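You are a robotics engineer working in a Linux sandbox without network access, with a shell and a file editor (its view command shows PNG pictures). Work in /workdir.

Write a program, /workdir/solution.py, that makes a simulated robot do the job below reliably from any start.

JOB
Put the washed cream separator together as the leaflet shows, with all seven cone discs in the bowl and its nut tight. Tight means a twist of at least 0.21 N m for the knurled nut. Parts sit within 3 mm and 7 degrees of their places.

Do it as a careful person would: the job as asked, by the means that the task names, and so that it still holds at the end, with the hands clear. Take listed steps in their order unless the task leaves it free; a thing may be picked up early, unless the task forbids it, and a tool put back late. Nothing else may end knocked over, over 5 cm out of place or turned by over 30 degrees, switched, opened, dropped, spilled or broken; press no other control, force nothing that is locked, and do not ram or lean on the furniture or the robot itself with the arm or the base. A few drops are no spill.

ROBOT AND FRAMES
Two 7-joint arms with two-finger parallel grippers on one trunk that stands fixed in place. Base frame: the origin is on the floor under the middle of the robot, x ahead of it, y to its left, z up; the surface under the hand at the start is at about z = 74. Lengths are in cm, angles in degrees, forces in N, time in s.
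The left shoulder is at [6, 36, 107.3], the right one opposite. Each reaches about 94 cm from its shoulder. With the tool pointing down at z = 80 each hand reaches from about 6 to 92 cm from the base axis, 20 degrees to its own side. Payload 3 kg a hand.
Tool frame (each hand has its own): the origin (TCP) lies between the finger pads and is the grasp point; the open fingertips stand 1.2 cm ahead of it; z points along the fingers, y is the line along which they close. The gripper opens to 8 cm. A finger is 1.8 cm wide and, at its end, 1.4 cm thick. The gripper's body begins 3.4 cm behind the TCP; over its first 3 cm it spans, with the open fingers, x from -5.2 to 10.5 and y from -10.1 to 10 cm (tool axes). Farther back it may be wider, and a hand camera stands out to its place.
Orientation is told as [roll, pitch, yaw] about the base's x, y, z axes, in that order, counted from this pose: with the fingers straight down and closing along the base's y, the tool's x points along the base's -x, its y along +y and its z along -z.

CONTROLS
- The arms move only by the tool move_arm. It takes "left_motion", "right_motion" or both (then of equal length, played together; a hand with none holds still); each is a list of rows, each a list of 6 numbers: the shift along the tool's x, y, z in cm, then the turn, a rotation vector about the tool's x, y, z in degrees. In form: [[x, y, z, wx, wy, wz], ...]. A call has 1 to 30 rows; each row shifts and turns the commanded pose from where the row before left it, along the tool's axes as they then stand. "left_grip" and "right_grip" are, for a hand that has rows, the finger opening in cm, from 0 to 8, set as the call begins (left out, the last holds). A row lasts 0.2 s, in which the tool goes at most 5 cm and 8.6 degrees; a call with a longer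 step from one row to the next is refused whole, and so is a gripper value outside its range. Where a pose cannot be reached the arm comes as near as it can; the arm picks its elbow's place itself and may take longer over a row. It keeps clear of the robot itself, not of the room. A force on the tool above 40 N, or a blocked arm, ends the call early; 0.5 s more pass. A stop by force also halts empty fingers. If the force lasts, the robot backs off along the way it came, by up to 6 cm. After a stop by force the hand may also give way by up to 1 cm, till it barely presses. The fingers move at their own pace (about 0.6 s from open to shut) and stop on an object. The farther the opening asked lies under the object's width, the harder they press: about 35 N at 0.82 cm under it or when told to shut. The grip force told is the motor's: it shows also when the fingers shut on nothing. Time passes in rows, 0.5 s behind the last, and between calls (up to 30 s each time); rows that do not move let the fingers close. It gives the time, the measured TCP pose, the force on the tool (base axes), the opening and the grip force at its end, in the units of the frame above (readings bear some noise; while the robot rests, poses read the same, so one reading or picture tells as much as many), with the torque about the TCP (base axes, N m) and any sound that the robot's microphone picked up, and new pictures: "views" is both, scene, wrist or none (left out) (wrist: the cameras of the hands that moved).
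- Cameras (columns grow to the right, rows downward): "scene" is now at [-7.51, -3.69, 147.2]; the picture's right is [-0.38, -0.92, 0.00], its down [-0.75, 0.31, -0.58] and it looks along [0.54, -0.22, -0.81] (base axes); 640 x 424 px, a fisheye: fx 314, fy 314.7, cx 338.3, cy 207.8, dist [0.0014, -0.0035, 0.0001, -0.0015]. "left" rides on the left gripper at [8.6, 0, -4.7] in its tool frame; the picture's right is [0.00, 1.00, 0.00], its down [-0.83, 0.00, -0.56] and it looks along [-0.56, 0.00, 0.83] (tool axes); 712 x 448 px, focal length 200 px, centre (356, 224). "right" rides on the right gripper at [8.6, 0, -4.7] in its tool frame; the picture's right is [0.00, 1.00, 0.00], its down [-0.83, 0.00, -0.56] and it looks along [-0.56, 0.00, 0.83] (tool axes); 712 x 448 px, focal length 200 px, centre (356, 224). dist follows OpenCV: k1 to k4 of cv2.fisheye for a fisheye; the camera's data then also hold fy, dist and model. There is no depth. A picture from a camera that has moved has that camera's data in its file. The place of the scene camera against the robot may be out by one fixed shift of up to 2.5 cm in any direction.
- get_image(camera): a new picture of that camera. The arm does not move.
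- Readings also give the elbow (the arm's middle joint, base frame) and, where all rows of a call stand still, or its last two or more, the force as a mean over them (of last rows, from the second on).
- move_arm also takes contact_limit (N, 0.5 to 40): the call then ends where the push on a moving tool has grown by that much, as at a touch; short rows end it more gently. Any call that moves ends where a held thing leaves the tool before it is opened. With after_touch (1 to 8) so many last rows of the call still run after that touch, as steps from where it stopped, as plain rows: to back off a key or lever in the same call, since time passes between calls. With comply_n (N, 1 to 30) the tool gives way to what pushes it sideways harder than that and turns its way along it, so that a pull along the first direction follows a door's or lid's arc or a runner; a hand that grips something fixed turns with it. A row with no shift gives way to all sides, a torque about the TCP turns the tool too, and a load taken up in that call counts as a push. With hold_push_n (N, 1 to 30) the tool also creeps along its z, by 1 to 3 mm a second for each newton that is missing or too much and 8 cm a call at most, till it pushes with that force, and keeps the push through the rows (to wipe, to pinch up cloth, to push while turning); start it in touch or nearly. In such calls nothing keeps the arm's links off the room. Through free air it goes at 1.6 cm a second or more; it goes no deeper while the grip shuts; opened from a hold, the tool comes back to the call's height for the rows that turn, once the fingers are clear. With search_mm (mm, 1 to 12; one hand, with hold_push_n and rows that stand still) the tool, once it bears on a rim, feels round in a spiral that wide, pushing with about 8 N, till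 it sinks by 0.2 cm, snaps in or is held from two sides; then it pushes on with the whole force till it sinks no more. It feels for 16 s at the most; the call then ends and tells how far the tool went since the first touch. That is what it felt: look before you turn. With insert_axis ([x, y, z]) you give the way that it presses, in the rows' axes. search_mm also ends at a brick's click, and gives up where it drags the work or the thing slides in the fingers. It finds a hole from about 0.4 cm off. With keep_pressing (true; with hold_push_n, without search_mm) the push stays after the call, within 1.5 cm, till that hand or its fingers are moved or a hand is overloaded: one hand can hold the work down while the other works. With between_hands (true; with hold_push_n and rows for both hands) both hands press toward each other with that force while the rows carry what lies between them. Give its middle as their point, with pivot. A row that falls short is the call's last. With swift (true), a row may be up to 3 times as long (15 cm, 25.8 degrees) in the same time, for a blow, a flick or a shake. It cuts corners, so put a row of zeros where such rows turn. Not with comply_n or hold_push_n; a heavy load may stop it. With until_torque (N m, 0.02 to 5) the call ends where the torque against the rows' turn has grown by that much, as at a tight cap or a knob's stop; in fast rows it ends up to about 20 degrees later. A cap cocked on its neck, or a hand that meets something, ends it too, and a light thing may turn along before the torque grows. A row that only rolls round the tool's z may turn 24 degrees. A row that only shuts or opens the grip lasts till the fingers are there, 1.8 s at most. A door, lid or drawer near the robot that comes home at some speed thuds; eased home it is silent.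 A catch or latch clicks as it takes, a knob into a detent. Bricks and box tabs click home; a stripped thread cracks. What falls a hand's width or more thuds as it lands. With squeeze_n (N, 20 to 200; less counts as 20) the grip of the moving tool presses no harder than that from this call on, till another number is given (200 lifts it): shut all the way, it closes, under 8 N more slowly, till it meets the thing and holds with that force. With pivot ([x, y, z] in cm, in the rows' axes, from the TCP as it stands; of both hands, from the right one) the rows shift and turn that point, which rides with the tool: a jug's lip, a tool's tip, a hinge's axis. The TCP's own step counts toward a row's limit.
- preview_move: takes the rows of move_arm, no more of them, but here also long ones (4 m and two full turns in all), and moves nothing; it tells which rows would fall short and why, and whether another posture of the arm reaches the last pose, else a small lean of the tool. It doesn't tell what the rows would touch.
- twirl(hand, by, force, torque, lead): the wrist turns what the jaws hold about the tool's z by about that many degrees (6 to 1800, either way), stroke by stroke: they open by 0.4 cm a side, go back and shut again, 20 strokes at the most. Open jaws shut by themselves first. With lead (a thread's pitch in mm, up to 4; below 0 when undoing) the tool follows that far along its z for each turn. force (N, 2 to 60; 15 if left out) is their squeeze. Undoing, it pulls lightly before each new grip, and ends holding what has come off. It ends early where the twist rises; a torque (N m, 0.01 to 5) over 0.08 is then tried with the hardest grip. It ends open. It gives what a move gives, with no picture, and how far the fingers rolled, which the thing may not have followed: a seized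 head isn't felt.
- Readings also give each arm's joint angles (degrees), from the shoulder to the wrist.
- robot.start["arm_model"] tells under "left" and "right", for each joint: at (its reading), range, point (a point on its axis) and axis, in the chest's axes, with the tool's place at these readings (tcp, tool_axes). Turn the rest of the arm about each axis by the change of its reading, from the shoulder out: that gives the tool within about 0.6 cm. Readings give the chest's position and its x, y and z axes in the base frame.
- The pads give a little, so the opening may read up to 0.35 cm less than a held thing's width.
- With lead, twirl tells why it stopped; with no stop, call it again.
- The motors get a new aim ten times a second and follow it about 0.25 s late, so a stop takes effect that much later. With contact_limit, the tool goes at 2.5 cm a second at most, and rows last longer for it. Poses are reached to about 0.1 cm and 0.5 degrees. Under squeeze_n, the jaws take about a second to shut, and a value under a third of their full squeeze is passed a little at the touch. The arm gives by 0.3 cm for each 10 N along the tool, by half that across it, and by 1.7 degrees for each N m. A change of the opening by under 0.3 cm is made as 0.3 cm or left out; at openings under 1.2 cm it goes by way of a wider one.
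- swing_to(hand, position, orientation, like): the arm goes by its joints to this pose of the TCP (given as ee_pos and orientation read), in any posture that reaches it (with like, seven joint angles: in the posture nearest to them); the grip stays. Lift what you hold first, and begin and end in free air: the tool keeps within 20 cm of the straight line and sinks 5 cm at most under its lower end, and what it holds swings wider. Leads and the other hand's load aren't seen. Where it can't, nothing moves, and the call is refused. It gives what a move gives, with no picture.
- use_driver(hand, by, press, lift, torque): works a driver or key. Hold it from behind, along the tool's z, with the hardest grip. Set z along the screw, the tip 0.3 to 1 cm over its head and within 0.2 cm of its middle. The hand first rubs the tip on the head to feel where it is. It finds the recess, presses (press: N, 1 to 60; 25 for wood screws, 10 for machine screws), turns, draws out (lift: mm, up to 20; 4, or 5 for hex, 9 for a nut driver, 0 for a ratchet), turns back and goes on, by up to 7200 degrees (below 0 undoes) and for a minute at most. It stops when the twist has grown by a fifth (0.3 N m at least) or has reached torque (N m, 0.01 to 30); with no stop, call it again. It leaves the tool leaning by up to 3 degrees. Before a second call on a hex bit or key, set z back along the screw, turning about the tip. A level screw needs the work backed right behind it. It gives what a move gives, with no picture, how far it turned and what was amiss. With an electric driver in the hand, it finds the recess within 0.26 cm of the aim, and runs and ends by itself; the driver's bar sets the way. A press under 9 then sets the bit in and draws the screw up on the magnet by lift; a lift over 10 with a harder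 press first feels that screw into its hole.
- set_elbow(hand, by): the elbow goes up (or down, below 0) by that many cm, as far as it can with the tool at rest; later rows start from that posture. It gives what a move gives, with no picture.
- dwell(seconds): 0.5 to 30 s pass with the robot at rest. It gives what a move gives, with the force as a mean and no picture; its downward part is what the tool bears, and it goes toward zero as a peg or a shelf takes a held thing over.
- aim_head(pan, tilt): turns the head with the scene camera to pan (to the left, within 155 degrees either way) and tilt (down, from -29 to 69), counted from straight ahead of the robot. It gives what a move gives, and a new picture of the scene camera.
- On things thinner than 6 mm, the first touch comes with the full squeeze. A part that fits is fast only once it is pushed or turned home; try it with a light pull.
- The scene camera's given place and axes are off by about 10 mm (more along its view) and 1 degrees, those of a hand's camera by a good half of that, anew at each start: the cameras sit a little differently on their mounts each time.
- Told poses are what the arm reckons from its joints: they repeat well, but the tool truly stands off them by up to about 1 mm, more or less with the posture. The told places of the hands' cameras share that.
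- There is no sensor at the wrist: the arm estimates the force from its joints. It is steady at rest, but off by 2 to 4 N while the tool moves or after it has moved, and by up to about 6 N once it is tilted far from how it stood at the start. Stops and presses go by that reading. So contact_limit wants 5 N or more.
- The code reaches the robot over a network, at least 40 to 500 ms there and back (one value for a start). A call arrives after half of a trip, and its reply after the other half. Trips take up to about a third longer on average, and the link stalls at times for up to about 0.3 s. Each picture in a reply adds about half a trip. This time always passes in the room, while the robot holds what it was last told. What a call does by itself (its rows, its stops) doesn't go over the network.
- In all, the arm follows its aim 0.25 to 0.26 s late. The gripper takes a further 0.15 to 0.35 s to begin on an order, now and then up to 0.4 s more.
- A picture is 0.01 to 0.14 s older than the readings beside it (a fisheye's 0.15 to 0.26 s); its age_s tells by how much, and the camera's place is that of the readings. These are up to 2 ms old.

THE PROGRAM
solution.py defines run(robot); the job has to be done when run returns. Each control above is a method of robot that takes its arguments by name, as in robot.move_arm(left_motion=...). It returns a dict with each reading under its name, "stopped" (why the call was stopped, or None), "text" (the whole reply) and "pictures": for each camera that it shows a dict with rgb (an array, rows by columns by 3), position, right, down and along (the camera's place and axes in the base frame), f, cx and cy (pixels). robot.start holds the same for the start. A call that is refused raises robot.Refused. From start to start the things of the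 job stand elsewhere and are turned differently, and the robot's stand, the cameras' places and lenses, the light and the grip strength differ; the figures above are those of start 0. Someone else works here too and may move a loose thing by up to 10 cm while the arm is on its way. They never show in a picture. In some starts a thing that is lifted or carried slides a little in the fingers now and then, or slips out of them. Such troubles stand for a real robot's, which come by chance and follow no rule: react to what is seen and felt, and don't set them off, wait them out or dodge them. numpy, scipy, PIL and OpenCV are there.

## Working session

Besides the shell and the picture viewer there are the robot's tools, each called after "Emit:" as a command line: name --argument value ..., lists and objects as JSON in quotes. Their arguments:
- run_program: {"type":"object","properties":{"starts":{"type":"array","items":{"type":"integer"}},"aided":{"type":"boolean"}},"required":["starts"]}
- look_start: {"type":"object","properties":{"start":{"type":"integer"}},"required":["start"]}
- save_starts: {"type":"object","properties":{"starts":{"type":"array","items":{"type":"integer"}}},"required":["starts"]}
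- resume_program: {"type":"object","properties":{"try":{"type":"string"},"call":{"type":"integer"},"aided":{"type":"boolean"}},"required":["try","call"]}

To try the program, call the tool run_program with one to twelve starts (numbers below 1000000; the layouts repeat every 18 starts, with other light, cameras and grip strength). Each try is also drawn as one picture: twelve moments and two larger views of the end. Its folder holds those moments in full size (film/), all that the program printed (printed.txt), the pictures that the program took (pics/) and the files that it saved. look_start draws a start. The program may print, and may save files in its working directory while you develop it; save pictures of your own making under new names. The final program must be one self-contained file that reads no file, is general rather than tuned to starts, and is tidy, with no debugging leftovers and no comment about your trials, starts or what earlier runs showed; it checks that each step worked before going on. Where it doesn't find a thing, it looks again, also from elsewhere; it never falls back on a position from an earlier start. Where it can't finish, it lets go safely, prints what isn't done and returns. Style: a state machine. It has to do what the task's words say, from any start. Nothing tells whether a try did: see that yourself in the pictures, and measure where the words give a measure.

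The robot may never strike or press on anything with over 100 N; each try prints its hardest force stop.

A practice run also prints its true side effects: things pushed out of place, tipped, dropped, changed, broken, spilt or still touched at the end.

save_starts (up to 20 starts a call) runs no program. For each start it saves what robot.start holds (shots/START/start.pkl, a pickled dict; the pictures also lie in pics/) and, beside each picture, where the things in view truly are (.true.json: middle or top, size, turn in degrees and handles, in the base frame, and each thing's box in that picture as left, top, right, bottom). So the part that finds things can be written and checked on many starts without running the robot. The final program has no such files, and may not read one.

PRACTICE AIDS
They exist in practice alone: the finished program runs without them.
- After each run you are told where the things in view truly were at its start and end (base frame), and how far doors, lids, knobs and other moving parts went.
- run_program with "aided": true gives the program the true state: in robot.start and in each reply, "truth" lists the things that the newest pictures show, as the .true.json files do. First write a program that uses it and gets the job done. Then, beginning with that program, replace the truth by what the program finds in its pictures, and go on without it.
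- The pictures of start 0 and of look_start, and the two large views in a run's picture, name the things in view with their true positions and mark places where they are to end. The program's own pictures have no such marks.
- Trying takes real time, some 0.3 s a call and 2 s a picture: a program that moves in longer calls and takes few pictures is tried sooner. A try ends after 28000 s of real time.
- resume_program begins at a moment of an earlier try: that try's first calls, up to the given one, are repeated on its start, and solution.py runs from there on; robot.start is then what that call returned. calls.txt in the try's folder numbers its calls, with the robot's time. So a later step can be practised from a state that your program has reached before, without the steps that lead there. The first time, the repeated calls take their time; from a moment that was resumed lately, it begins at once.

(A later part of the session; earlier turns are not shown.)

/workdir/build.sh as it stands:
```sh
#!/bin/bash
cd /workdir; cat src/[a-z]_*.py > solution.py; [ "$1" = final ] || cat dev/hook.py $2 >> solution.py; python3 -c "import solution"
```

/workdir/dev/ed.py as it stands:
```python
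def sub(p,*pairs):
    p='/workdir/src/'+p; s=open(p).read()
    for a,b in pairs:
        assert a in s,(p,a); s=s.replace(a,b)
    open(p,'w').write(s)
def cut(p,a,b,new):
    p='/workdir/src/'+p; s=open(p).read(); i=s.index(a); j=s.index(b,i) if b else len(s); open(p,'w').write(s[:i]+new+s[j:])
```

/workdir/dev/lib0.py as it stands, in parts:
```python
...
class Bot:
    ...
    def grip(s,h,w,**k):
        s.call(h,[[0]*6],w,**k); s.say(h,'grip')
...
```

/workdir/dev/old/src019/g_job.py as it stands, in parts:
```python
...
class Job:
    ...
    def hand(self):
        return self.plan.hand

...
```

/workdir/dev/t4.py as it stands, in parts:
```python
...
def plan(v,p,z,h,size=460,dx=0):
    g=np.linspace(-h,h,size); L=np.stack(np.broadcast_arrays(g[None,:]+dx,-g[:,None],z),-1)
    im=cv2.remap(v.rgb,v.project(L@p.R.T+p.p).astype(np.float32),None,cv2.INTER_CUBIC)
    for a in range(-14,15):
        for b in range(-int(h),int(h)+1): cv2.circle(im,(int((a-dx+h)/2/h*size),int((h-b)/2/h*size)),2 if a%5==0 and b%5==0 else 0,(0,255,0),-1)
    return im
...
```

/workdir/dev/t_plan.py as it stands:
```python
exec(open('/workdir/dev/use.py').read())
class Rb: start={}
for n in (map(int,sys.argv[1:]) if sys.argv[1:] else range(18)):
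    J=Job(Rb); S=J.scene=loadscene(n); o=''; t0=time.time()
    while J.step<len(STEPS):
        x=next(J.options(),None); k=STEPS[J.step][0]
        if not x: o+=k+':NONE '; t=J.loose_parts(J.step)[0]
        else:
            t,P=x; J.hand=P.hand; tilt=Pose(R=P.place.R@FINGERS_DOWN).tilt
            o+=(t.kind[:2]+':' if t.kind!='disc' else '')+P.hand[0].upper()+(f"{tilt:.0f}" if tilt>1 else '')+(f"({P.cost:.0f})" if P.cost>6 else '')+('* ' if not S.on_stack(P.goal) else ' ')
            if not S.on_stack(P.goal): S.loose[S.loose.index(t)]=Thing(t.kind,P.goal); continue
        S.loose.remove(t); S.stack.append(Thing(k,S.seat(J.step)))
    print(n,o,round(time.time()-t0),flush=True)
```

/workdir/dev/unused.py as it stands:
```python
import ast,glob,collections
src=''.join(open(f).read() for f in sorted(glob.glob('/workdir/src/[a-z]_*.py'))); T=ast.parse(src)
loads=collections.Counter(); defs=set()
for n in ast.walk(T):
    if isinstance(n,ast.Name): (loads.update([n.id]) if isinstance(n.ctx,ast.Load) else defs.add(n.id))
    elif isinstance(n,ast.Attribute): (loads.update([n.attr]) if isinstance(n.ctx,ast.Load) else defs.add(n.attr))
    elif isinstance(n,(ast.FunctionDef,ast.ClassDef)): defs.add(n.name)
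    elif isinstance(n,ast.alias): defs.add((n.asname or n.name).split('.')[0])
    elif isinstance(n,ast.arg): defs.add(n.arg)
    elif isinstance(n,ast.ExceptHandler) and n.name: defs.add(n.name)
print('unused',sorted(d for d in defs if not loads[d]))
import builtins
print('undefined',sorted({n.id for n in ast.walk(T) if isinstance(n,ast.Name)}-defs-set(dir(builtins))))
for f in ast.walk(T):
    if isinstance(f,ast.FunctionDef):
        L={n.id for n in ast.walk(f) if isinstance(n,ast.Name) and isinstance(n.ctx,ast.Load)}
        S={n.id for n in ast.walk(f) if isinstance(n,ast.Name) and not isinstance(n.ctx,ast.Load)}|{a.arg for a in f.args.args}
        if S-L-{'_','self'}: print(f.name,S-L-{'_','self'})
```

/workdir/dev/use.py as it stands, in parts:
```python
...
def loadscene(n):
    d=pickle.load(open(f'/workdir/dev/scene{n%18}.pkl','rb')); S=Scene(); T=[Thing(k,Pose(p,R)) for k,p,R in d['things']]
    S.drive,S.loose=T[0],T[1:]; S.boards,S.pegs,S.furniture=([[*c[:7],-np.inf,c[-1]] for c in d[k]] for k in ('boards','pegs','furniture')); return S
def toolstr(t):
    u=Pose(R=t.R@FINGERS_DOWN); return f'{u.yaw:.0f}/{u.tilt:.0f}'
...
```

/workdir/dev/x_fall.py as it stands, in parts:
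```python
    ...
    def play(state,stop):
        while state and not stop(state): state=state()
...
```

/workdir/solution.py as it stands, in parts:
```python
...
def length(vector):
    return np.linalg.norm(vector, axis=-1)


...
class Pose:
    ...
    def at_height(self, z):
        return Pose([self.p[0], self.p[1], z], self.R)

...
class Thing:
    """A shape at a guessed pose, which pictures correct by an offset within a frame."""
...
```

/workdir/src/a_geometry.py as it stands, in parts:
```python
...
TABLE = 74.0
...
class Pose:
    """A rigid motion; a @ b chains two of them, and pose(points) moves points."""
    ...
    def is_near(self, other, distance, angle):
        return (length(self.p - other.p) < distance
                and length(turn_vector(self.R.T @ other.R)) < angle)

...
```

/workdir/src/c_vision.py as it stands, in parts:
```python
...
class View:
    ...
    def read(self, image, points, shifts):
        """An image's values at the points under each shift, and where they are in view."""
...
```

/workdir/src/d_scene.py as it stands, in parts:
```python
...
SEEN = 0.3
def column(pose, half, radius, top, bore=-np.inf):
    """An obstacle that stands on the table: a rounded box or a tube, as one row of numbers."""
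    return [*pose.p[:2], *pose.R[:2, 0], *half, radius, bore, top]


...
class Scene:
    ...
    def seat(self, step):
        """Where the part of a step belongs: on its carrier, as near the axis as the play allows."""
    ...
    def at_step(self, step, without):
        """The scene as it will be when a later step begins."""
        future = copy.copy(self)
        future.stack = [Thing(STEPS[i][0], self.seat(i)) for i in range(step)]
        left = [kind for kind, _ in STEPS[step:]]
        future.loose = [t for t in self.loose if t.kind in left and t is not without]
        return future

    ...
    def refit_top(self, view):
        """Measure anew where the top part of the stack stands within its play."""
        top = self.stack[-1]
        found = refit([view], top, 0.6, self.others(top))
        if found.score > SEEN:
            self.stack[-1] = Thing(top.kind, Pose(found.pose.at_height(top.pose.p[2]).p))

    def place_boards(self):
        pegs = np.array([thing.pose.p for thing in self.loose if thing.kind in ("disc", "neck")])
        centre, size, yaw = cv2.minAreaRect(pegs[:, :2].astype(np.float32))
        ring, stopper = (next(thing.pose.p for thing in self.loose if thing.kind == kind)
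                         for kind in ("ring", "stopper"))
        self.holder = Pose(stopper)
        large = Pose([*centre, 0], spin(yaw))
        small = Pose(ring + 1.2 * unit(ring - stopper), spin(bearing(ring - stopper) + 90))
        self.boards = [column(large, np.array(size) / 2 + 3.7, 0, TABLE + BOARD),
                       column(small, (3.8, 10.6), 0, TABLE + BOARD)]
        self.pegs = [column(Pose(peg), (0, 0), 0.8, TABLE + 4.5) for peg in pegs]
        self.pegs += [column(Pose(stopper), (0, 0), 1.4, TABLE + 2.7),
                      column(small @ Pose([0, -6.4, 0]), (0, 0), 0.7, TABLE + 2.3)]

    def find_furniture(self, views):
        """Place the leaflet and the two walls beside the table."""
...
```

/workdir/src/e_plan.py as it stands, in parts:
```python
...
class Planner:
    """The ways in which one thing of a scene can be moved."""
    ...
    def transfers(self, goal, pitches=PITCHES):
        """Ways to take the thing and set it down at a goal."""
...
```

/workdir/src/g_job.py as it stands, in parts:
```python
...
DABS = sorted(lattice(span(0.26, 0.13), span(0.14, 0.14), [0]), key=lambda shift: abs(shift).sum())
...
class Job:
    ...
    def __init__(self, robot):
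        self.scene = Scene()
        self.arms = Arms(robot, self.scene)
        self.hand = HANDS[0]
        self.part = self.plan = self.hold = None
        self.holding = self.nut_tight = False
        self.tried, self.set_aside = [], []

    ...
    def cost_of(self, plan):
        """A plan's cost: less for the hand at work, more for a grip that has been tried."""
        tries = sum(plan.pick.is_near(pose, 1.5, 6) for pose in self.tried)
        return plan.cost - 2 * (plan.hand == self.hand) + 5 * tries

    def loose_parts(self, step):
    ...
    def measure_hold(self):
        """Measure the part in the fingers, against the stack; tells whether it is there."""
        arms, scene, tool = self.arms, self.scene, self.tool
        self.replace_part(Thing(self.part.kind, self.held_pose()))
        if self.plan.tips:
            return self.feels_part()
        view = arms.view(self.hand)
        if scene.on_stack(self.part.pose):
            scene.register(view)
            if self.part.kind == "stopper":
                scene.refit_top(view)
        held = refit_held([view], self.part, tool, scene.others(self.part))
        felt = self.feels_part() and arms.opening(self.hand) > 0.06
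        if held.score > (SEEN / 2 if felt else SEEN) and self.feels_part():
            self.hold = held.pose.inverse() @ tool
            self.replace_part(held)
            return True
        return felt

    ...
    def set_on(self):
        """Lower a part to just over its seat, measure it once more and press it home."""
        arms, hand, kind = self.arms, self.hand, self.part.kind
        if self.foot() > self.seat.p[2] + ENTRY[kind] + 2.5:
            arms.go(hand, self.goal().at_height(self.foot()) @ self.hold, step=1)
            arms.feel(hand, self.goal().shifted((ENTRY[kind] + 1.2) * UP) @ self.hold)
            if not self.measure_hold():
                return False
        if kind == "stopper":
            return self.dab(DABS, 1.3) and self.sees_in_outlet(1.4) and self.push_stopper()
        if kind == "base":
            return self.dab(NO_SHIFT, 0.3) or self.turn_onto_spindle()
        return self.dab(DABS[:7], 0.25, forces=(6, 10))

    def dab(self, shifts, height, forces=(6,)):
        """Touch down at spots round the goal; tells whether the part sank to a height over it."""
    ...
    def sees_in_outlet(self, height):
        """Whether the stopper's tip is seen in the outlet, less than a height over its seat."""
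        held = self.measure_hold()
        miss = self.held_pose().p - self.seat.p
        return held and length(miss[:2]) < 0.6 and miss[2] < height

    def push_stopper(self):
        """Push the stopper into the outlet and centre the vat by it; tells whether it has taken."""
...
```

View /workdir/pics/m.png

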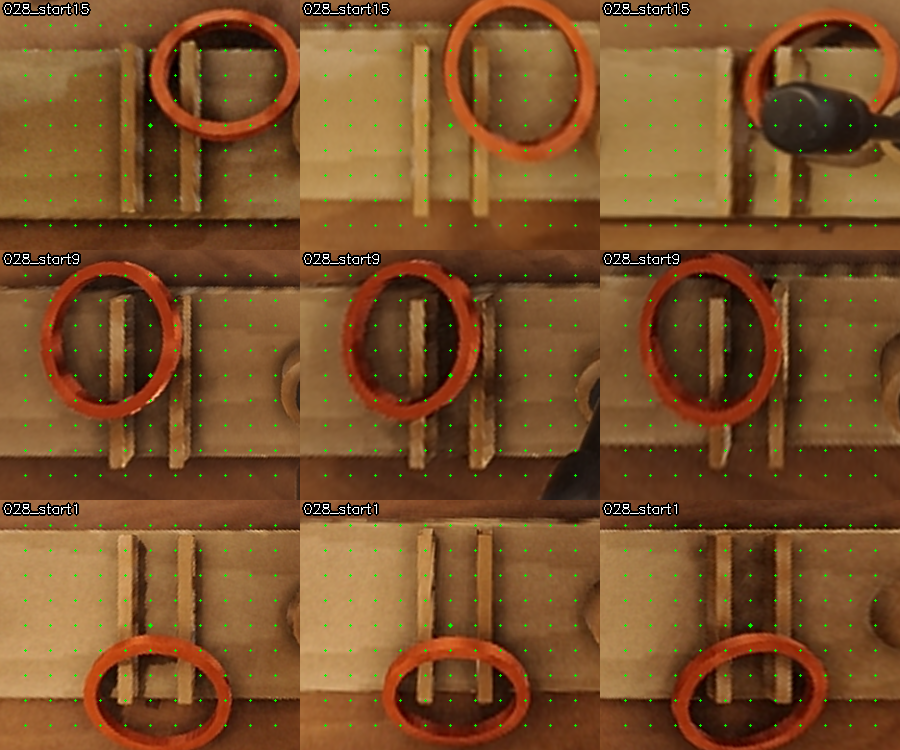

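```bash
cd /workdir && export OMP_NUM_THREADS=1 && cp -r src dev/old/src028 && cat > /tmp/e.py <<'E'
exec(open('/workdir/dev/ed.py').read())
sub('d_scene.py',('''                      column(small @ Pose([0, -6.4, 0]), (0, 0), 0.7, TABLE + 2.3)]
''','''                      column(small @ Pose([0, -6.4, 0]), (0, 0), 0.7, TABLE + 2.3)]
        self.pegs += [column(small @ Pose([0, y, 0]), (3.4, 0.3), 0, TABLE + 1.5) for y in (0, 2.4)]
'''),('''    def place_boards(self):
''','''    def place_boards(self):
        """Place the draining boards with their pegs and rails, by the parts that rest on them."""
'''))
sub('g_job.py',('''        tries = sum(plan.pick.is_near(pose, 1.5, 6) for pose in self.tried)
        return plan.cost - 2 * (plan.hand == self.hand) + 5 * tries
''','''        tried = sum(3 * plan.pick.is_near(pose, 1.5, 6) + 2.5 * plan.pick.is_near(pose, 1.2, 181)
                    for pose in self.tried)
        return plan.cost - 2 * (plan.hand == self.hand) + tried
'''))
E
python3 /tmp/e.py; sed -i 's/S=J.scene=loadscene(n);/S=J.scene=loadscene(n); S.place_boards();/' dev/t_plan.py
(python3 dev/t_plan.py 0 1 2 3 4 5 6 7 8 > /tmp/pa.txt &  python3 dev/t_plan.py 9 10 11 12 13 14 15 16 17 > /tmp/pb.txt; wait); cat /tmp/pa.txt /tmp/pb.txt; echo; cat /tmp/p_tw.txt
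for d in runs/02[36]_*; do echo -n "$d: "; awk '/STEP 17/{f=1} f' $d/log.txt | grep -E "TOUCH|foot" | head -5 | awk '{ if ($1=="foot") printf "foot %s ", $2; else {match($0,/[0-9.]+ *\]/); printf "%s ", substr($0,RSTART,RLENGTH-1)} }'; echo; done
```

```text
0 ba:R8 ri:L L L L L L L L ne:L ho:L nu:L mi:R cr:R8 ch:R fl:R8 va:R st:L8  11
1 ba:L ri:L L L8 L8 L8 L8 L8 L8 ne:L8 ho:L nu:L16 mi:R cr:R8 ch:R fl:R16(7) va:R st:L  15
2 nu:R23(15)* ba:R ri:L L L L L L L L ne:L ho:L nu:L mi:R* mi:L cr:R8 ch:R fl:R va:R st:L  24
3 nu:L23(15)* ba:L ri:L L8 L8 L8 L8 L8 L8 L8(6) ne:R ho:L nu:L8 mi:R(6) cr:R8(8) ch:R8 fl:R8 va:R st:L  17
4 ba:L23(16) ri:L8(7) R R R R L8 L8 L8 ne:R ho:L8 nu:R8 mi:R cr:R ch:R fl:R16(12) va:R st:L8  13
5 mi:R8* ba:L16(8) ri:L L L L L L L8 L8 ne:L ho:L8 nu:L16 mi:L cr:R8(9) ch:R fl:R8 va:R st:L  18
6 cr:L* ba:L29(22) ri:L L L L L L L L ne:L ho:L23(16) nu:L mi:R cr:R8 ch:R fl:R8 va:R st:L8  11
7 ba:R8 ri:L L L L L L L L ne:L ho:L nu:R mi:R cr:R8 ch:R fl:R va:R st:L8  10
8 ho:L34(25)* mi:R* ba:L23(12) ri:L L L L L L8 L8 L8 ne:L ho:L nu:L8 mi:R cr:R ch:R fl:R16(12) va:R23(12) st:L8  21
9 mi:R* fl:L16(16)* ba:R8 ri:R16(15) R R R R R R R8(7) ne:R ho:L16(7) nu:R8 mi:R cr:R ch:R fl:L16(7) va:R st:R16(9)  27
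10 ba:L ri:L L8 L8 L8 R R R L8 ne:R ho:L8 nu:R mi:R cr:R8 ch:R16 fl:L8(6) va:R st:L  15
11 mi:R(9)* ba:L ri:L L L L L L8 L8 L8 ne:L8 ho:L8 nu:L8 mi:L cr:R ch:R8 fl:R va:R st:L  19
12 ba:R8 ri:R8(8) R R R R R R R ne:R ho:L8 nu:R mi:R cr:R8 ch:R fl:R8 va:R st:L8  12
13 mi:R(9)* ba:R ri:R R R R R R R R ne:R8 ho:L nu:L mi:R cr:R8(8) ch:R8 fl:R23(10) va:R st:R  22
14 mi:R(7)* cr:R16(15)* ba:L ri:L L L L R R R R ne:R ho:L nu:L8 mi:R cr:R8(7) ch:R8 fl:L8 va:R st:L  30
15 ba:L ri:L R R R R R R R ne:R8 ho:L nu:R mi:R(7) cr:R8(11) ch:R8 fl:R8 va:R st:R  12
16 mi:R8(7)* ba:L ri:L L L L8 R R R R ne:R ho:L nu:L mi:R cr:R8 ch:R8 fl:R8 va:R st:L  26
17 cr:L(13)* ba:L ri:L L L8 L L8 L8 L8 L8 ne:L8 ho:L8 nu:R mi:R cr:R(6) ch:R8 fl:R16(7) va:R st:L  21

0 ba:R8 ri:L L L L L L L L ne:L ho:L nu:L mi:R cr:R8 ch:R fl:R8 va:R st:L8  7
1 ba:L ri:L L L8 L8 L8 L8 L8 L8 ne:R ho:L nu:L16 mi:R cr:R8 ch:R fl:R16(7) va:R st:L  10
2 nu:R23(15)* ba:R ri:L L L L L L L L ne:L ho:L nu:L mi:R* mi:L cr:R8 ch:R fl:R va:R st:L  17
3 nu:L23(15)* ba:L ri:L L8 L8 L8 L8 L8 L8 L8 ne:L8 ho:L nu:L8 mi:R(6) cr:R8(8) ch:R8 fl:R8 va:R st:L  13
4 ba:L23(16) ri:L8 R R R R L8 L8 L8 ne:R ho:L8 nu:R8 mi:R cr:R ch:R fl:R16(12) va:R st:L8  9
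5 mi:R8* ba:L16(8) ri:L L L L L L L8 L8 ne:L ho:L8 nu:L16 mi:L cr:R8(9) ch:R fl:R8 va:R st:L  13
6 cr:L* ba:L29(22) ri:L L L L L L L L ne:L ho:L23(16) nu:L mi:R cr:R8 ch:R fl:R8 va:R st:L8  8
7 ba:R8 ri:L L L L L L L L ne:L ho:L nu:R mi:R cr:R8 ch:R fl:R va:R st:L8  7
8 ho:L34(25)* mi:R* ba:L23(12) ri:L8 L L L L L8 L8 L8 ne:L ho:L nu:L8 mi:R cr:R ch:R fl:R16(12) va:R23(12) st:L8  15
9 mi:R* fl:L16(16)* ba:R8 ri:R16(11) R R R R R R R8(7) ne:R ho:L16(7) nu:R8 mi:R cr:R ch:R fl:L16(7) va:R st:R16(9)  19
10 ba:L ri:L L8 L8 L8 R R R L8 ne:L8 ho:L8 nu:R mi:R cr:R8 ch:R16 fl:L8(6) va:R st:L  10
11 mi:R(9)* ba:L ri:L L L L L L8 L8 L8 ne:L8 ho:L8 nu:L8 mi:L cr:R ch:R8 fl:R va:R st:L  14
12 ba:R8 ri:R8 R R R R R R R ne:R ho:L8 nu:R mi:R cr:R8 ch:R fl:R8 va:R st:L8  9
13 mi:R(9)* ba:R ri:R R R R R R R R ne:R8 ho:L nu:L mi:R cr:R8(8) ch:R8 fl:R23(10) va:R st:R  16
14 mi:R(7)* cr:R16(15)* ba:L ri:L L L L R R R R ne:R ho:L nu:L8 mi:R cr:R8(7) ch:R8 fl:L8 va:R st:L  22
15 ba:L ri:L R R R R R R R ne:R8 ho:L nu:R mi:R(7) cr:R8(11) ch:R8 fl:R8 va:R st:R  8
16 mi:R8(7)* ba:L ri:L L L8 L8 L8 L8 L8 L8 ne:L ho:L nu:L mi:R cr:R8 ch:R8 fl:R8 va:R st:L  18
17 cr:L(13)* ba:L ri:L L L8 L8 L L8 L8 L8 ne:L8 ho:L8 nu:R mi:R cr:R(6) ch:R8 fl:R16(7) va:R st:L  14
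runs/023_start47: 100.41 foot 0.07 
runs/023_start48: 100.38 foot 0.06 
runs/023_start49: 100.29 foot 0.09 
runs/023_start50: 100.37 foot 0.04 
runs/023_start51: 75.92 83.5  83.53 83.54 83.5  
runs/023_start52: 100.36 foot 0.03 
runs/023_start53: 100.34 foot 0.02 
runs/023_start57: 99.8  foot 0.13 
runs/023_start64: 100.35 foot 0.03 
runs/026_start72: 100.71 100.72 97.89 foot 0.46 
runs/026_start73: 100.38 foot 0.03 
runs/026_start74: 100.16 foot 0.03 
runs/026_start75: 100.4  foot 0.04 
runs/026_start76: 100.47 foot 0.04 
runs/026_start77: 100.45 foot 0.07 
runs/026_start78: 100.36 foot 0.01 
runs/026_start80: 100.41 foot 0.03 
runs/026_start81: 
```

```bash
cd /workdir && export OMP_NUM_THREADS=1 && awk '/STEP [0-9]* stopper/{f=1} f' runs/028_start12/log.txt | head -30 | cut -c1-220; cat > /tmp/rg.py <<'E'
exec(open('/workdir/dev/use.py').read())
for n in range(18):
    o=''
    for rails in (0,1):
        S=loadscene(n); S.place_boards()
        if not rails: S.pegs=S.pegs[:-2]
        t=next(t for t in S.loose if t.kind=='ring'); F=S.at_step(1,None)
        P=Planner(F,t).transfers(S.seat(1))
        o+=' | '+' '.join(f'{p.hand[0]}{p.grip.style[:2]} {toolstr(p.pick)} {p.cost:.1f};' for p in P[:2])
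    print(n,o)
E
python3 /tmp/rg.py
```

```text
STEP 9 stopper try 1 #362 t 756 real 991 left across [76.15 10.04 75.05] -22/8 -45/8 cost 4.83 
  #363 refit stopper score 0.60 d [-0.03  0.04  0.  ] rot [ 0.  0. -0.] 
  #368 refit vat score 0.63 d [-0.01  0.02  0.01] rot [-0.  0.  0.] err [-0.02 -0.11  0.  ] truetilt 0
  #368 refit_held stopper score 0.57 d [-0.13 -0.05 -0.02] rot [ 0.1 -0.7 -0. ] 
  #371 refit vat score 0.60 d [-0.    0.01  0.01] rot [-0.  0.  0.] err [-0.02 -0.09 -0.  ] truetilt 0
  #371 refit_held stopper score 0.49 d [-0.   -0.02 -0.01] rot [-0.2 -0.1  0. ] 
  BIAS [0.96 0.67 0.  ]
  #373 move_arm [ 62.04 -17.2  100.62] w 1.68 stopped in row 7 (left hand): TOUCH 
  #376 move_arm [ 61.95 -17.12 100.62] w 1.68 stopped in row 7 (left hand): TOUCH 
  #379 move_arm [ 62.1  -17.25 100.62] w 1.68 stopped in row 7 (left hand): TOUCH 
  #382 move_arm [ 61.92 -17.31 100.6 ] w 1.68 stopped in row 7 (left hand): TOUCH 
  #385 move_arm [ 62.15 -17.08 100.62] w 1.68 stopped in row 6 (left hand): TOUCH 
  #388 move_arm [ 61.82 -16.92 100.62] w 1.68 stopped in row 7 (left hand): TOUCH 
  #390 refit vat score 0.63 d [-0.    0.01  0.01] rot [-0.  0.  0.] err [-0.03 -0.09 -0.  ] truetilt 0
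  #390 refit_held stopper score 0.48 d [-0.02 -0.01 -0.01] rot [ 0.   0.2 -0. ] 
  #392 move_arm [ 60.84 -16.97 100.32] w 1.68 stopped in row 9 (left hand): TOUCH 
  #393 refit vat score 0.54 d [-0.01  0.02  0.01] rot [-0.  0.  0.] err [-0.03 -0.06  0.  ] truetilt 0
  #393 refit_held stopper score 0.47 d [0.03 0.03 0.  ] rot [-0.   0.3  0. ] 
  #395 refit vat score 0.57 d [ 0.22 -0.26 -0.03] rot [-0.  0.  0.] err [-0.11 -0.03 -0.04] truetilt 0
  #395 refit_held stopper score 0.45 d [ 0.01  0.01 -0.  ] rot [-0.2 -0.3  0. ] 
  foot 0.00 xy [-0.13  0.18]
  #399 refit_seated stopper score 0.62 d [-0.08  0.08 -0.09] rot [-1.2 -1.2 -0. ] 
  !! inspect -> inspect #415 w 3.22
0  | lin -22/0 1.4; lin -112/8 3.2; | lin -22/0 3.4; lin -112/8 6.2;
1  | lin 45/0 0.4; lin -53/8 1.6; | lin 45/0 2.3; lin -53/8 4.5;
2  | lin -22/0 1.4; lin -112/8 2.6; | lin -22/0 3.2; lin -112/8 5.4;
3  | lin -53/0 0.9; lin -45/8 1.6; | lin -53/0 2.7; lin -45/8 4.3;
4  | lin 37/8 4.0; lin 30/16 5.7; | lin 37/8 7.2; lin -143/8 9.0;
5  | lin 53/0 0.5; lin -45/8 1.7; | lin 53/0 2.3; lin -45/8 4.5;
6  | lin 53/0 1.8; lin 38/8 1.9; | lin 53/0 3.7; lin 38/8 4.8;
7  | lin 45/0 1.0; lin 38/8 1.7; | lin 45/0 3.1; lin 38/8 4.8;
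8  | lin 30/8 1.6; lin 38/0 1.7; | lin 38/0 3.5; lin 30/8 4.4;
9  | rin 75/16 11.3; rin 67/8 18.3; | rin 75/16 15.4; rin 67/8 21.1;
10  | lin 45/0 1.1; lin -45/8 1.6; | lin 45/0 3.5; lin -45/8 5.0;
11  | lin 53/0 0.7; lin -45/8 1.6; | lin 53/0 2.5; lin -45/8 4.4;
12  | rin 37/8 5.2; rin 30/16 5.4; | rin 37/8 8.0; lin 30/8 8.3;
13  | rin 52/0 0.5; rin -38/8 2.0; | rin 52/0 2.3; lin -53/0 4.0;
14  | rin 52/0 1.5; lin -128/0 1.5; | rin 52/0 3.4; lin -128/0 3.5;
15  | rin 52/0 0.5; rin -38/8 1.9; | rin 52/0 2.4; lin -53/0 4.1;
16  | lin -52/0 0.8; lin -45/8 1.6; | lin -52/0 2.6; lin -45/8 4.4;
17  | lin -52/0 0.5; lin -45/8 1.6; | lin -52/0 2.5; lin -45/8 4.6;
```

```bash
cd /workdir && grep -n "class Thing" -A32 src/c_vision.py; grep -h "refit vat" runs/028_*/log.txt runs/027*/log.txt | awk '{print $5}' | sort -n | uniq -c | head -30
```

```text
64:class Thing:
65-    """A shape at a guessed pose, which pictures correct by an offset within a frame."""
66-
67-    def __init__(self, kind, pose, spread=(1, 1, 0.02, 0.1, 0.1, 5), frame=None):
68-        self.kind, self.shape = kind, SHAPES[kind]
69-        self.guess, self.frame = pose, frame or Pose(pose.p)
70-        self.offset = Offset(spread)
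71-        self.pose = pose
72-        self.score = 0.0
73-
74-    def update(self):
75-        self.pose = self.frame @ self.offset.pose @ self.frame.inverse() @ self.guess
76-
77-    @property
78-    def middle(self):
79-        return self.pose(self.shape.height / 2 * UP)
80-
81-    def hides(self, points, eye):
82-        ray, gap = unit(eye - points), self.middle - points
83-        size = np.hypot(self.shape.radius, self.shape.height / 2)
84-        hidden = length(np.cross(gap, ray)) < size
85-        if hidden.any():
86-            hidden[hidden] = self.shape.hides(self.pose.local(points[hidden]), self.pose.local(eye))
87-        return hidden
88-
89-
90-class View:
91-    """One picture of a hand camera."""
92-
93-    def __init__(self, picture, mount, opening):
94-        axes = np.array([picture["right"], picture["down"], picture["along"]], float).T
95-        left, _, right = np.linalg.svd(axes)
96-        self.told = Pose(picture["position"], left @ right)
      1 0.01
      1 0.03
      1 0.06
      1 0.07
      1 0.09
      1 0.10
      1 0.44
      1 0.45
      1 0.48
      1 0.49
      1 0.51
      2 0.52
      3 0.53
      4 0.54
      1 0.55
      5 0.56
      3 0.57
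      2 0.58
      1 0.59
      2 0.60
      3 0.63
      1 0.66
      2 0.68
      1 0.69
      2 0.70grep: runs/027*/log.txt: No such file or directory
```

```bash
cd /workdir && export OMP_NUM_THREADS=1 && cat > /tmp/e.py <<'E'
exec(open('/workdir/dev/ed.py').read())
sub('d_scene.py',('''            self.stack[-1] = Thing(top.kind, Pose(found.pose.at_height(top.pose.p[2]).p))
''','''            self.stack[-1] = Thing(top.kind, Pose(found.pose.at_height(top.pose.p[2]).p))
        return found.score > SEEN / 2
'''),('''"""Measure anew where the top part of the stack stands within its play."""''',
'''"""Measure where the stack's top part stands within its play; tells whether it is there."""'''))
sub('g_job.py',('''                scene.refit_top(view)
''','''                self.sees_vat = scene.refit_top(view)
'''),('self.holding = self.nut_tight = False','self.holding = self.nut_tight = self.sees_vat = False'),
('''            return self.dab(DABS, 1.3) and self.sees_in_outlet(1.4) and self.push_stopper()
''','''            entered = self.sees_vat and self.dab(DABS, 1.3) and self.sees_in_outlet(1.4)
            return entered and self.push_stopper()
'''),
('return held and length(miss[:2]) < 0.6 and miss[2] < height','return held and self.sees_vat and length(miss[:2]) < 0.6 and miss[2] < height'))
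E
python3 /tmp/e.py; python3 dev/unused.py; awk 'length>100' src/*.py; ./build.sh; cp -r src dev/old/src030; tail -3 solution.py | cut -c1-100
```

```text
unused ['_', '__call__', '__init__', '__matmul__']
undefined []
    finally:
        open('log.txt','w').write('\n'.join(LOG)+'\n'); pickle.dump(REC,open('rec.pkl','wb'))
        import resource; print('MB',resource.getrusage(0).ru_maxrss//1000,'real',round(time.time()-t
```

Emit:
run_program --starts '[82,83,84,85,86,87,88,89,90,91]'

```text
start 82: the program ran to its end; ended at 751 s after 308 calls; force stops 0; side effects: none; picture: runs/030_start82/film.png
truly, at the start (base frame, cm): bowl base middle [66.6, -8.2, 78.6], turned -89.0 degrees; rubber ring middle [62.3, 18.6, 76.1], turned -95.0 degrees; cone disc middle [46.1, 29.2, 77.0], turned -90.0 degrees; cone disc middle [46.1, 22.0, 77.0], turned -90.0 degrees; cone disc middle [46.0, 14.8, 77.0], turned -90.0 degrees; cone disc middle [46.0, 7.6, 77.0], turned -90.0 degrees; cone disc middle [38.5, 29.3, 77.0], turned -90.0 degrees; cone disc middle [38.5, 22.1, 77.0], turned -90.0 degrees; cone disc middle [38.4, 14.9, 77.0], turned -90.0 degrees; necked disc middle [38.4, 7.7, 77.4], turned -90.0 degrees; bowl hood middle [50.5, 38.7, 77.0], turned 66.0 degrees; milk spout middle [66.1, -27.3, 76.8], turned -70.0 degrees; cream spout middle [45.3, -28.2, 76.2], turned -116.0 degrees; float chamber middle [34.7, -45.5, 75.7], turned -4.0 degrees; float middle [38.5, -11.1, 74.8], turned 87.0 degrees; milk vat middle [52.9, -49.1, 77.1], turned 152.0 degrees
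truly, at the end (base frame, cm): bowl base middle [51.0, -7.0, 84.6], turned -94.0 degrees; bowl hood middle [50.9, -7.0, 84.9], turned 14.0 degrees; milk spout middle [49.2, -5.3, 82.7], turned 136.0 degrees; cream spout middle [49.2, -8.8, 87.1], turned -135.0 degrees; float chamber middle [31.6, -40.8, 75.7], turned -5.0 degrees; float middle [38.5, -11.1, 74.8], turned 87.0 degrees; milk vat middle [52.9, -49.1, 77.1], turned 152.0 degrees; vat stopper middle [62.8, 25.4, 78.9], turned -95.0 degrees; knurled nut middle [51.0, -7.0, 88.6], turned -11.0 degrees; draining board middle [42.2, 18.4, 76.2], turned -90.0 degrees
Stopped: there is no way to take the float chamber. Not done: float chamber, float, milk vat, stopper.
MB 284 real 2052 cpu 79 ['carry -> lost #267 w 0.00', 'lost -> find #269 w 1.29', 'find -> judge #309 w 7.98', 'judge -> choose #309 w 7.98']

start 83: the program ran to its end; ended at 859 s after 346 calls; force stops 0; side effects: none; picture: runs/030_start83/film.png
truly, at the start (base frame, cm): bowl base middle [74.5, 10.5, 78.7], turned -148.0 degrees; rubber ring middle [74.7, 23.8, 76.1], turned -95.0 degrees; cone disc middle [61.7, 41.9, 77.0], turned -98.0 degrees; cone disc middle [60.7, 34.7, 77.0], turned -98.0 degrees; cone disc middle [59.8, 27.6, 77.0], turned -98.0 degrees; cone disc middle [58.8, 20.5, 77.0], turned -98.0 degrees; cone disc middle [54.2, 42.9, 77.0], turned -98.0 degrees; cone disc middle [53.2, 35.8, 77.0], turned -98.0 degrees; cone disc middle [52.2, 28.6, 77.0], turned -98.0 degrees; necked disc middle [51.2, 21.5, 77.4], turned -98.0 degrees; bowl hood middle [82.5, 41.9, 77.0], turned 151.0 degrees; milk spout middle [83.4, -5.0, 76.8], turned 85.0 degrees; cream spout middle [62.7, -19.2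, 76.2], turned -144.0 degrees; float chamber middle [52.7, -44.0, 75.7], turned 124.0 degrees; float middle [53.8, 1.8, 74.8], turned 15.0 degrees; milk vat middle [74.7, -45.2, 77.1], turned -168.0 degrees
truly, at the end (base frame, cm): milk spout middle [64.3, 4.8, 82.7], turned 135.0 degrees; cream spout middle [64.4, 1.3, 87.1], turned -134.0 degrees; float chamber middle [66.1, 3.0, 90.3], turned 109.0 degrees; milk vat middle [66.1, 3.0, 94.4], turned -116.0 degrees; vat stopper middle [66.1, 3.0, 96.0], turned -117.0 degrees; draining board middle [56.5, 31.7, 76.2], turned -98.0 degrees
The separator is put together, and its nut is tight.
MB 281 real 2352 cpu 92 []

start 84: the program ran to its end; ended at 721 s after 326 calls; force stops 0; side effects: none; picture: runs/030_start84/film.png
truly, at the start (base frame, cm): bowl base middle [77.7, -7.2, 79.6], turned -24.0 degrees; rubber ring middle [75.5, 3.3, 76.1], turned -96.0 degrees; cone disc middle [55.5, 18.8, 77.0], turned -88.0 degrees; cone disc middle [55.8, 11.6, 77.0], turned -88.0 degrees; cone disc middle [56.0, 4.4, 77.0], turned -88.0 degrees; cone disc middle [56.3, -2.8, 77.0], turned -88.0 degrees; cone disc middle [47.9, 18.5, 77.0], turned -88.0 degrees; cone disc middle [48.2, 11.3, 77.0], turned -88.0 degrees; cone disc middle [48.4, 4.1, 77.0], turned -88.0 degrees; necked disc middle [48.7, -3.1, 77.4], turned -88.0 degrees; bowl hood middle [71.8, 20.9, 77.0], turned -173.0 degrees; milk spout middle [75.7, -28.8, 76.8], turned 100.0 degrees; cream spout middle [50.1, -41.5, 76.2], turned 127.0 degrees; float chamber middle [50.6, -64.6, 75.7], turned -6.0 degrees; float middle [44.3, -23.3, 74.8], turned -4.0 degrees; milk vat middle [81.5, -52.6, 77.1], turned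 -148.0 degrees
truly, at the end (base frame, cm): milk spout middle [59.3, -15.2, 82.7], turned 135.0 degrees; cream spout middle [59.4, -18.6, 87.1], turned -135.0 degrees; float chamber middle [61.2, -16.9, 90.3], turned -19.0 degrees; milk vat middle [61.1, -16.8, 94.4], turned -155.0 degrees; vat stopper middle [61.2, -16.9, 96.0], turned -119.0 degrees
The separator is put together, and its nut is tight.
MB 281 real 2206 cpu 82 []

start 85: the program ran to its end; ended at 814 s after 351 calls; force stops 0; side effects: none; picture: runs/030_start85/film.png
truly, at the start (base frame, cm): bowl base middle [69.0, -6.3, 78.6], turned -28.0 degrees; rubber ring middle [59.2, 6.0, 76.1], turned -91.0 degrees; cone disc middle [49.3, 19.4, 77.0], turned -89.0 degrees; cone disc middle [49.5, 12.2, 77.0], turned -89.0 degrees; cone disc middle [49.6, 5.0, 77.0], turned -89.0 degrees; cone disc middle [49.8, -2.2, 77.0], turned -89.0 degrees; cone disc middle [41.7, 19.2, 77.0], turned -89.0 degrees; cone disc middle [41.9, 12.0, 77.0], turned -89.0 degrees; cone disc middle [42.0, 4.8, 77.0], turned -89.0 degrees; necked disc middle [42.2, -2.4, 77.4], turned -89.0 degrees; bowl hood middle [68.2, 19.9, 77.0], turned -77.0 degrees; milk spout middle [58.4, -26.4, 76.8], turned 81.0 degrees; cream spout middle [39.1, -44.9, 76.2], turned -178.0 degrees; float chamber middle [42.4, -59.7, 75.7], turned 118.0 degrees; float middle [41.3, -28.0, 74.8], turned -143.0 degrees; milk vat middle [61.6, -63.5, 77.1], turned -179.0 degrees
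truly, at the end (base frame, cm): bowl base middle [51.0, -17.0, 84.6], turned -4.0 degrees; bowl hood middle [51.0, -16.9, 84.9], turned -118.0 degrees; milk spout middle [49.2, -15.3, 82.7], turned 135.0 degrees; cream spout middle [49.1, -18.9, 87.1], turned -135.0 degrees; float chamber middle [50.8, -17.1, 90.3], turned 150.0 degrees; float middle [50.7, -17.0, 90.5], turned -52.0 degrees; milk vat middle [50.6, -17.1, 94.4], turned -141.0 degrees; vat stopper middle [50.7, -17.1, 96.0], turned -113.0 degrees; knurled nut middle [51.0, -17.0, 88.6], turned -121.0 degrees; draining board middle [45.8, 8.5, 76.2], turned -89.0 degrees
The separator is put together, and its nut is tight.
MB 281 real 2222 cpu 104 ['carry -> lost #39 w 0.00', 'lost -> find #41 w 1.50', 'find -> judge #59 w 7.96', 'judge -> choose #59 w 7.96']

start 86: the program ran to its end; ended at 853 s after 374 calls; force stops 0; side effects: none; picture: runs/030_start86/film.png
truly, at the start (base frame, cm): bowl base middle [78.0, 28.1, 78.6], turned -117.0 degrees; rubber ring middle [64.0, 10.7, 76.1], turned -90.0 degrees; cone disc middle [54.6, 19.9, 77.0], turned -96.0 degrees; cone disc middle [53.8, 12.7, 77.0], turned -96.0 degrees; cone disc middle [53.0, 5.6, 77.0], turned -96.0 degrees; cone disc middle [52.2, -1.6, 77.0], turned -96.0 degrees; cone disc middle [47.0, 20.7, 77.0], turned -96.0 degrees; cone disc middle [46.2, 13.6, 77.0], turned -96.0 degrees; cone disc middle [45.5, 6.4, 77.0], turned -96.0 degrees; necked disc middle [44.7, -0.8, 77.4], turned -96.0 degrees; bowl hood middle [72.9, 12.4, 77.0], turned 87.0 degrees; milk spout middle [68.2, -24.5, 76.8], turned 6.0 degrees; cream spout middle [45.8, -24.4, 76.2], turned 2.0 degrees; float chamber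 middle [42.8, -42.7, 75.7], turned 89.0 degrees; float middle [44.5, -13.8, 74.8], turned 163.0 degrees; milk vat middle [77.8, -44.3, 77.1], turned -80.0 degrees
truly, at the end (base frame, cm): milk spout middle [54.2, -10.2, 82.7], turned 136.0 degrees; cream spout middle [54.7, -14.0, 87.1], turned -122.0 degrees; float chamber middle [56.2, -11.8, 90.3], turned 103.0 degrees; float middle [56.1, -12.6, 90.8], turned 115.0 degrees; milk vat middle [77.8, -44.3, 77.1], turned -80.0 degrees; vat stopper middle [64.0, 17.5, 78.9], turned -90.0 degrees
Stopped: there is no way to take the float. Not done: float, milk vat, stopper.
MB 281 real 2319 cpu 109 ['approach -> find #61 w 5.00', 'find -> judge #79 w 7.99', 'judge -> choose #79 w 7.99', 'check -> find #355 w 7.97', 'find -> judge #374 w 7.97', 'judge -> choose #374 w 7.97']

start 87: the program ran to its end; ended at 721 s after 324 calls; force stops 0; side effects: none; picture: runs/030_start87/film.png
truly, at the start (base frame, cm): bowl base middle [66.3, -2.8, 78.6], turned 75.0 degrees; rubber ring middle [58.9, 7.4, 76.1], turned -90.0 degrees; cone disc middle [41.5, 23.2, 77.0], turned -70.0 degrees; cone disc middle [43.9, 16.5, 77.0], turned -70.0 degrees; cone disc middle [46.4, 9.7, 77.0], turned -70.0 degrees; cone disc middle [48.8, 2.9, 77.0], turned -70.0 degrees; cone disc middle [34.3, 20.7, 77.0], turned -70.0 degrees; cone disc middle [36.8, 13.9, 77.0], turned -70.0 degrees; cone disc middle [39.2, 7.1, 77.0], turned -70.0 degrees; necked disc middle [41.6, 0.3, 77.4], turned -70.0 degrees; bowl hood middle [76.5, 21.4, 77.0], turned 67.0 degrees; milk spout middle [55.6, -40.8, 76.8], turned -165.0 degrees; cream spout middle [39.1, -37.6, 76.2], turned -86.0 degrees; float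 chamber middle [40.4, -62.3, 75.7], turned 76.0 degrees; float middle [35.4, -9.0, 74.8], turned 130.0 degrees; milk vat middle [64.1, -61.8, 77.1], turned -22.0 degrees
truly, at the end (base frame, cm): bowl base middle [51.0, -17.0, 84.6], turned 86.0 degrees; bowl hood middle [51.0, -17.1, 84.9], turned 21.0 degrees; milk spout middle [49.3, -15.3, 82.7], turned 135.0 degrees; cream spout middle [49.3, -18.7, 87.1], turned -135.0 degrees; float chamber middle [51.0, -17.0, 90.3], turned 105.0 degrees; float middle [51.0, -17.0, 90.5], turned 130.0 degrees; milk vat middle [51.0, -17.0, 94.4], turned 31.0 degrees; vat stopper middle [51.1, -17.0, 96.0], turned -113.0 degrees; knurled nut middle [51.0, -17.0, 88.6], turned 12.0 degrees; draining board middle [41.6, 11.8, 76.2], turned -70.0 degrees
The separator is put together, and its nut is tight.
MB 281 real 2133 cpu 81 []

start 88: the program ran to its end; ended at 804 s after 342 calls; force stops 0; side effects: none; picture: runs/030_start88/film.png
truly, at the start (base frame, cm): bowl base middle [73.6, 13.8, 78.7], turned -7.0 degrees; rubber ring middle [62.9, 15.5, 76.1], turned -93.0 degrees; cone disc middle [46.7, 26.6, 77.0], turned -72.0 degrees; cone disc middle [48.8, 19.7, 77.0], turned -72.0 degrees; cone disc middle [51.0, 12.9, 77.0], turned -72.0 degrees; cone disc middle [53.2, 6.0, 77.0], turned -72.0 degrees; cone disc middle [39.4, 24.3, 77.0], turned -72.0 degrees; cone disc middle [41.6, 17.4, 77.0], turned -72.0 degrees; cone disc middle [43.8, 10.6, 77.0], turned -72.0 degrees; necked disc middle [45.9, 3.7, 77.4], turned -72.0 degrees; bowl hood middle [73.6, 34.1, 77.0], turned -141.0 degrees; milk spout middle [57.0, -23.2, 76.8], turned -94.0 degrees; cream spout middle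 [43.5, -22.7, 76.2], turned -95.0 degrees; float chamber middle [41.4, -45.2, 75.7], turned 150.0 degrees; float middle [71.1, -3.6, 74.8], turned -20.0 degrees; milk vat middle [59.4, -44.5, 77.1], turned -81.0 degrees
truly, at the end (base frame, cm): milk spout middle [54.1, -5.2, 82.7], turned 136.0 degrees; cream spout middle [54.2, -8.7, 87.1], turned -135.0 degrees; float chamber middle [56.0, -7.1, 90.3], turned 160.0 degrees; milk vat middle [56.0, -7.1, 94.4], turned -101.0 degrees; vat stopper middle [56.0, -7.1, 96.0], turned -115.0 degrees; draining board middle [46.3, 15.2, 76.2], turned -72.0 degrees
The separator is put together, and its nut is tight.
MB 285 real 2413 cpu 101 []

start 89: the program ran to its end; ended at 804 s after 364 calls; force stops 0; side effects: none; picture: runs/030_start89/film.png
truly, at the start (base frame, cm): bowl base middle [73.8, 15.2, 78.6], turned 95.0 degrees; rubber ring middle [64.0, 15.7, 76.1], turned -90.0 degrees; cone disc middle [55.2, 33.8, 77.0], turned -92.0 degrees; cone disc middle [55.0, 26.6, 77.0], turned -92.0 degrees; cone disc middle [54.8, 19.5, 77.0], turned -92.0 degrees; cone disc middle [54.6, 12.3, 77.0], turned -92.0 degrees; cone disc middle [47.6, 34.1, 77.0], turned -92.0 degrees; cone disc middle [47.4, 26.9, 77.0], turned -92.0 degrees; cone disc middle [47.2, 19.7, 77.0], turned -92.0 degrees; necked disc middle [47.0, 12.5, 77.4], turned -92.0 degrees; bowl hood middle [83.3, 19.6, 77.0], turned 56.0 degrees; milk spout middle [68.2, -19.0, 76.8], turned -135.0 degrees; cream spout middle [45.4, -19.6, 76.2], turned 27.0 degrees; float chamber middle [44.3, -39.9, 75.7], turned -129.0 degrees; float middle [44.9, 2.3, 74.8], turned -100.0 degrees; milk vat middle [66.8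, -49.5, 77.1], turned 65.0 degrees
truly, at the end (base frame, cm): milk spout middle [54.3, -5.1, 82.7], turned 132.0 degrees; cream spout middle [54.1, -8.6, 87.1], turned -136.0 degrees; float chamber middle [55.9, -7.0, 90.3], turned -126.0 degrees; milk vat middle [56.0, -7.1, 94.4], turned 98.0 degrees; vat stopper middle [56.1, -7.1, 96.0], turned -113.0 degrees; draining board middle [51.1, 23.2, 76.2], turned -92.0 degrees
The separator is put together, and its nut is tight.
MB 281 real 2420 cpu 104 ['carry -> lost #40 w 0.00', 'lost -> find #42 w 1.30', 'find -> judge #61 w 1.30', 'judge -> choose #61 w 1.30']

start 90: the program ran to its end; ended at 799 s after 370 calls; force stops 0; side effects: none; picture: runs/030_start90/film.png
truly, at the start (base frame, cm): bowl base middle [80.5, -8.8, 78.6], turned 111.0 degrees; rubber ring middle [77.5, 14.2, 76.1], turned -61.0 degrees; cone disc middle [64.1, 23.9, 77.0], turned -108.0 degrees; cone disc middle [61.8, 17.0, 77.0], turned -108.0 degrees; cone disc middle [59.5, 10.2, 77.0], turned -108.0 degrees; cone disc middle [57.3, 3.4, 77.0], turned -108.0 degrees; cone disc middle [56.8, 26.3, 77.0], turned -108.0 degrees; cone disc middle [54.6, 19.4, 77.0], turned -108.0 degrees; cone disc middle [52.3, 12.6, 77.0], turned -108.0 degrees; necked disc middle [50.1, 5.7, 77.4], turned -108.0 degrees; bowl hood middle [59.2, 36.0, 77.0], turned 12.0 degrees; milk spout middle [76.2, -28.6, 76.8], turned -152.0 degrees; cream spout middle [57.3, -28.6, 76.2], turned -104.0 degrees; float chamber middle [62.6, -48.4, 75.7], turned 15.0 degrees; float middle [44.6, -14.8, 74.8], turned -1.0 degrees; milk vat middle [83.7, -47.9, 77.1], turned -72.0 degrees
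truly, at the end (base frame, cm): milk spout middle [64.3, -5.3, 82.7], turned 135.0 degrees; cream spout middle [64.4, -8.8, 87.1], turned -135.0 degrees; float chamber middle [66.1, -7.0, 90.3], turned 1.0 degrees; milk vat middle [66.1, -7.1, 94.4], turned -94.0 degrees; vat stopper middle [66.1, -7.1, 96.0], turned -68.0 degrees
The separator is put together, and its nut is tight.
MB 281 real 2322 cpu 89 ['carry -> lost #195 w 0.00', 'lost -> find #197 w 5.49', 'find -> judge #215 w 8.01', 'judge -> choose #215 w 8.01']

start 91: the program ran to its end; ended at 770 s after 317 calls; force stops 0; side effects: none; picture: runs/030_start91/film.png
truly, at the start (base frame, cm): bowl base middle [45.5, -3.4, 78.6], turned 160.0 degrees; rubber ring middle [67.6, 22.8, 76.1], turned -99.0 degrees; cone disc middle [52.8, 32.0, 77.0], turned -89.0 degrees; cone disc middle [52.9, 24.8, 77.0], turned -89.0 degrees; cone disc middle [53.0, 17.6, 77.0], turned -89.0 degrees; cone disc middle [53.1, 10.4, 77.0], turned -89.0 degrees; cone disc middle [45.2, 31.9, 77.0], turned -89.0 degrees; cone disc middle [45.3, 24.7, 77.0], turned -89.0 degrees; cone disc middle [45.4, 17.5, 77.0], turned -89.0 degrees; necked disc middle [45.5, 10.3, 77.4], turned -89.0 degrees; bowl hood middle [63.7, 40.6, 77.0], turned -91.0 degrees; milk spout middle [62.7, -20.6, 76.8], turned -139.0 degrees; cream spout middle [48.4, -20.9, 76.2], turned -123.0 degrees; float chamber middle [57.7, -37.7, 75.7], turned 90.0 degrees; float middle [69.7, -2.1, 74.8], turned 68.0 degrees; milk vat middle [74.0, -42.3, 77.1], turned -112.0 degrees
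truly, at the end (base frame, cm): milk spout middle [54.2, -0.1, 82.7], turned 135.0 degrees; cream spout middle [54.3, -3.6, 87.1], turned -135.0 degrees; float chamber middle [56.0, -1.9, 90.3], turned -174.0 degrees; milk vat middle [56.0, -2.0, 94.4], turned -74.0 degrees; vat stopper middle [56.0, -2.0, 96.0], turned -129.0 degrees; draining board middle [49.2, 21.2, 76.2], turned -89.0 degrees
The separator is put together, and its nut is tight.
MB 281 real 2344 cpu 87 []
```

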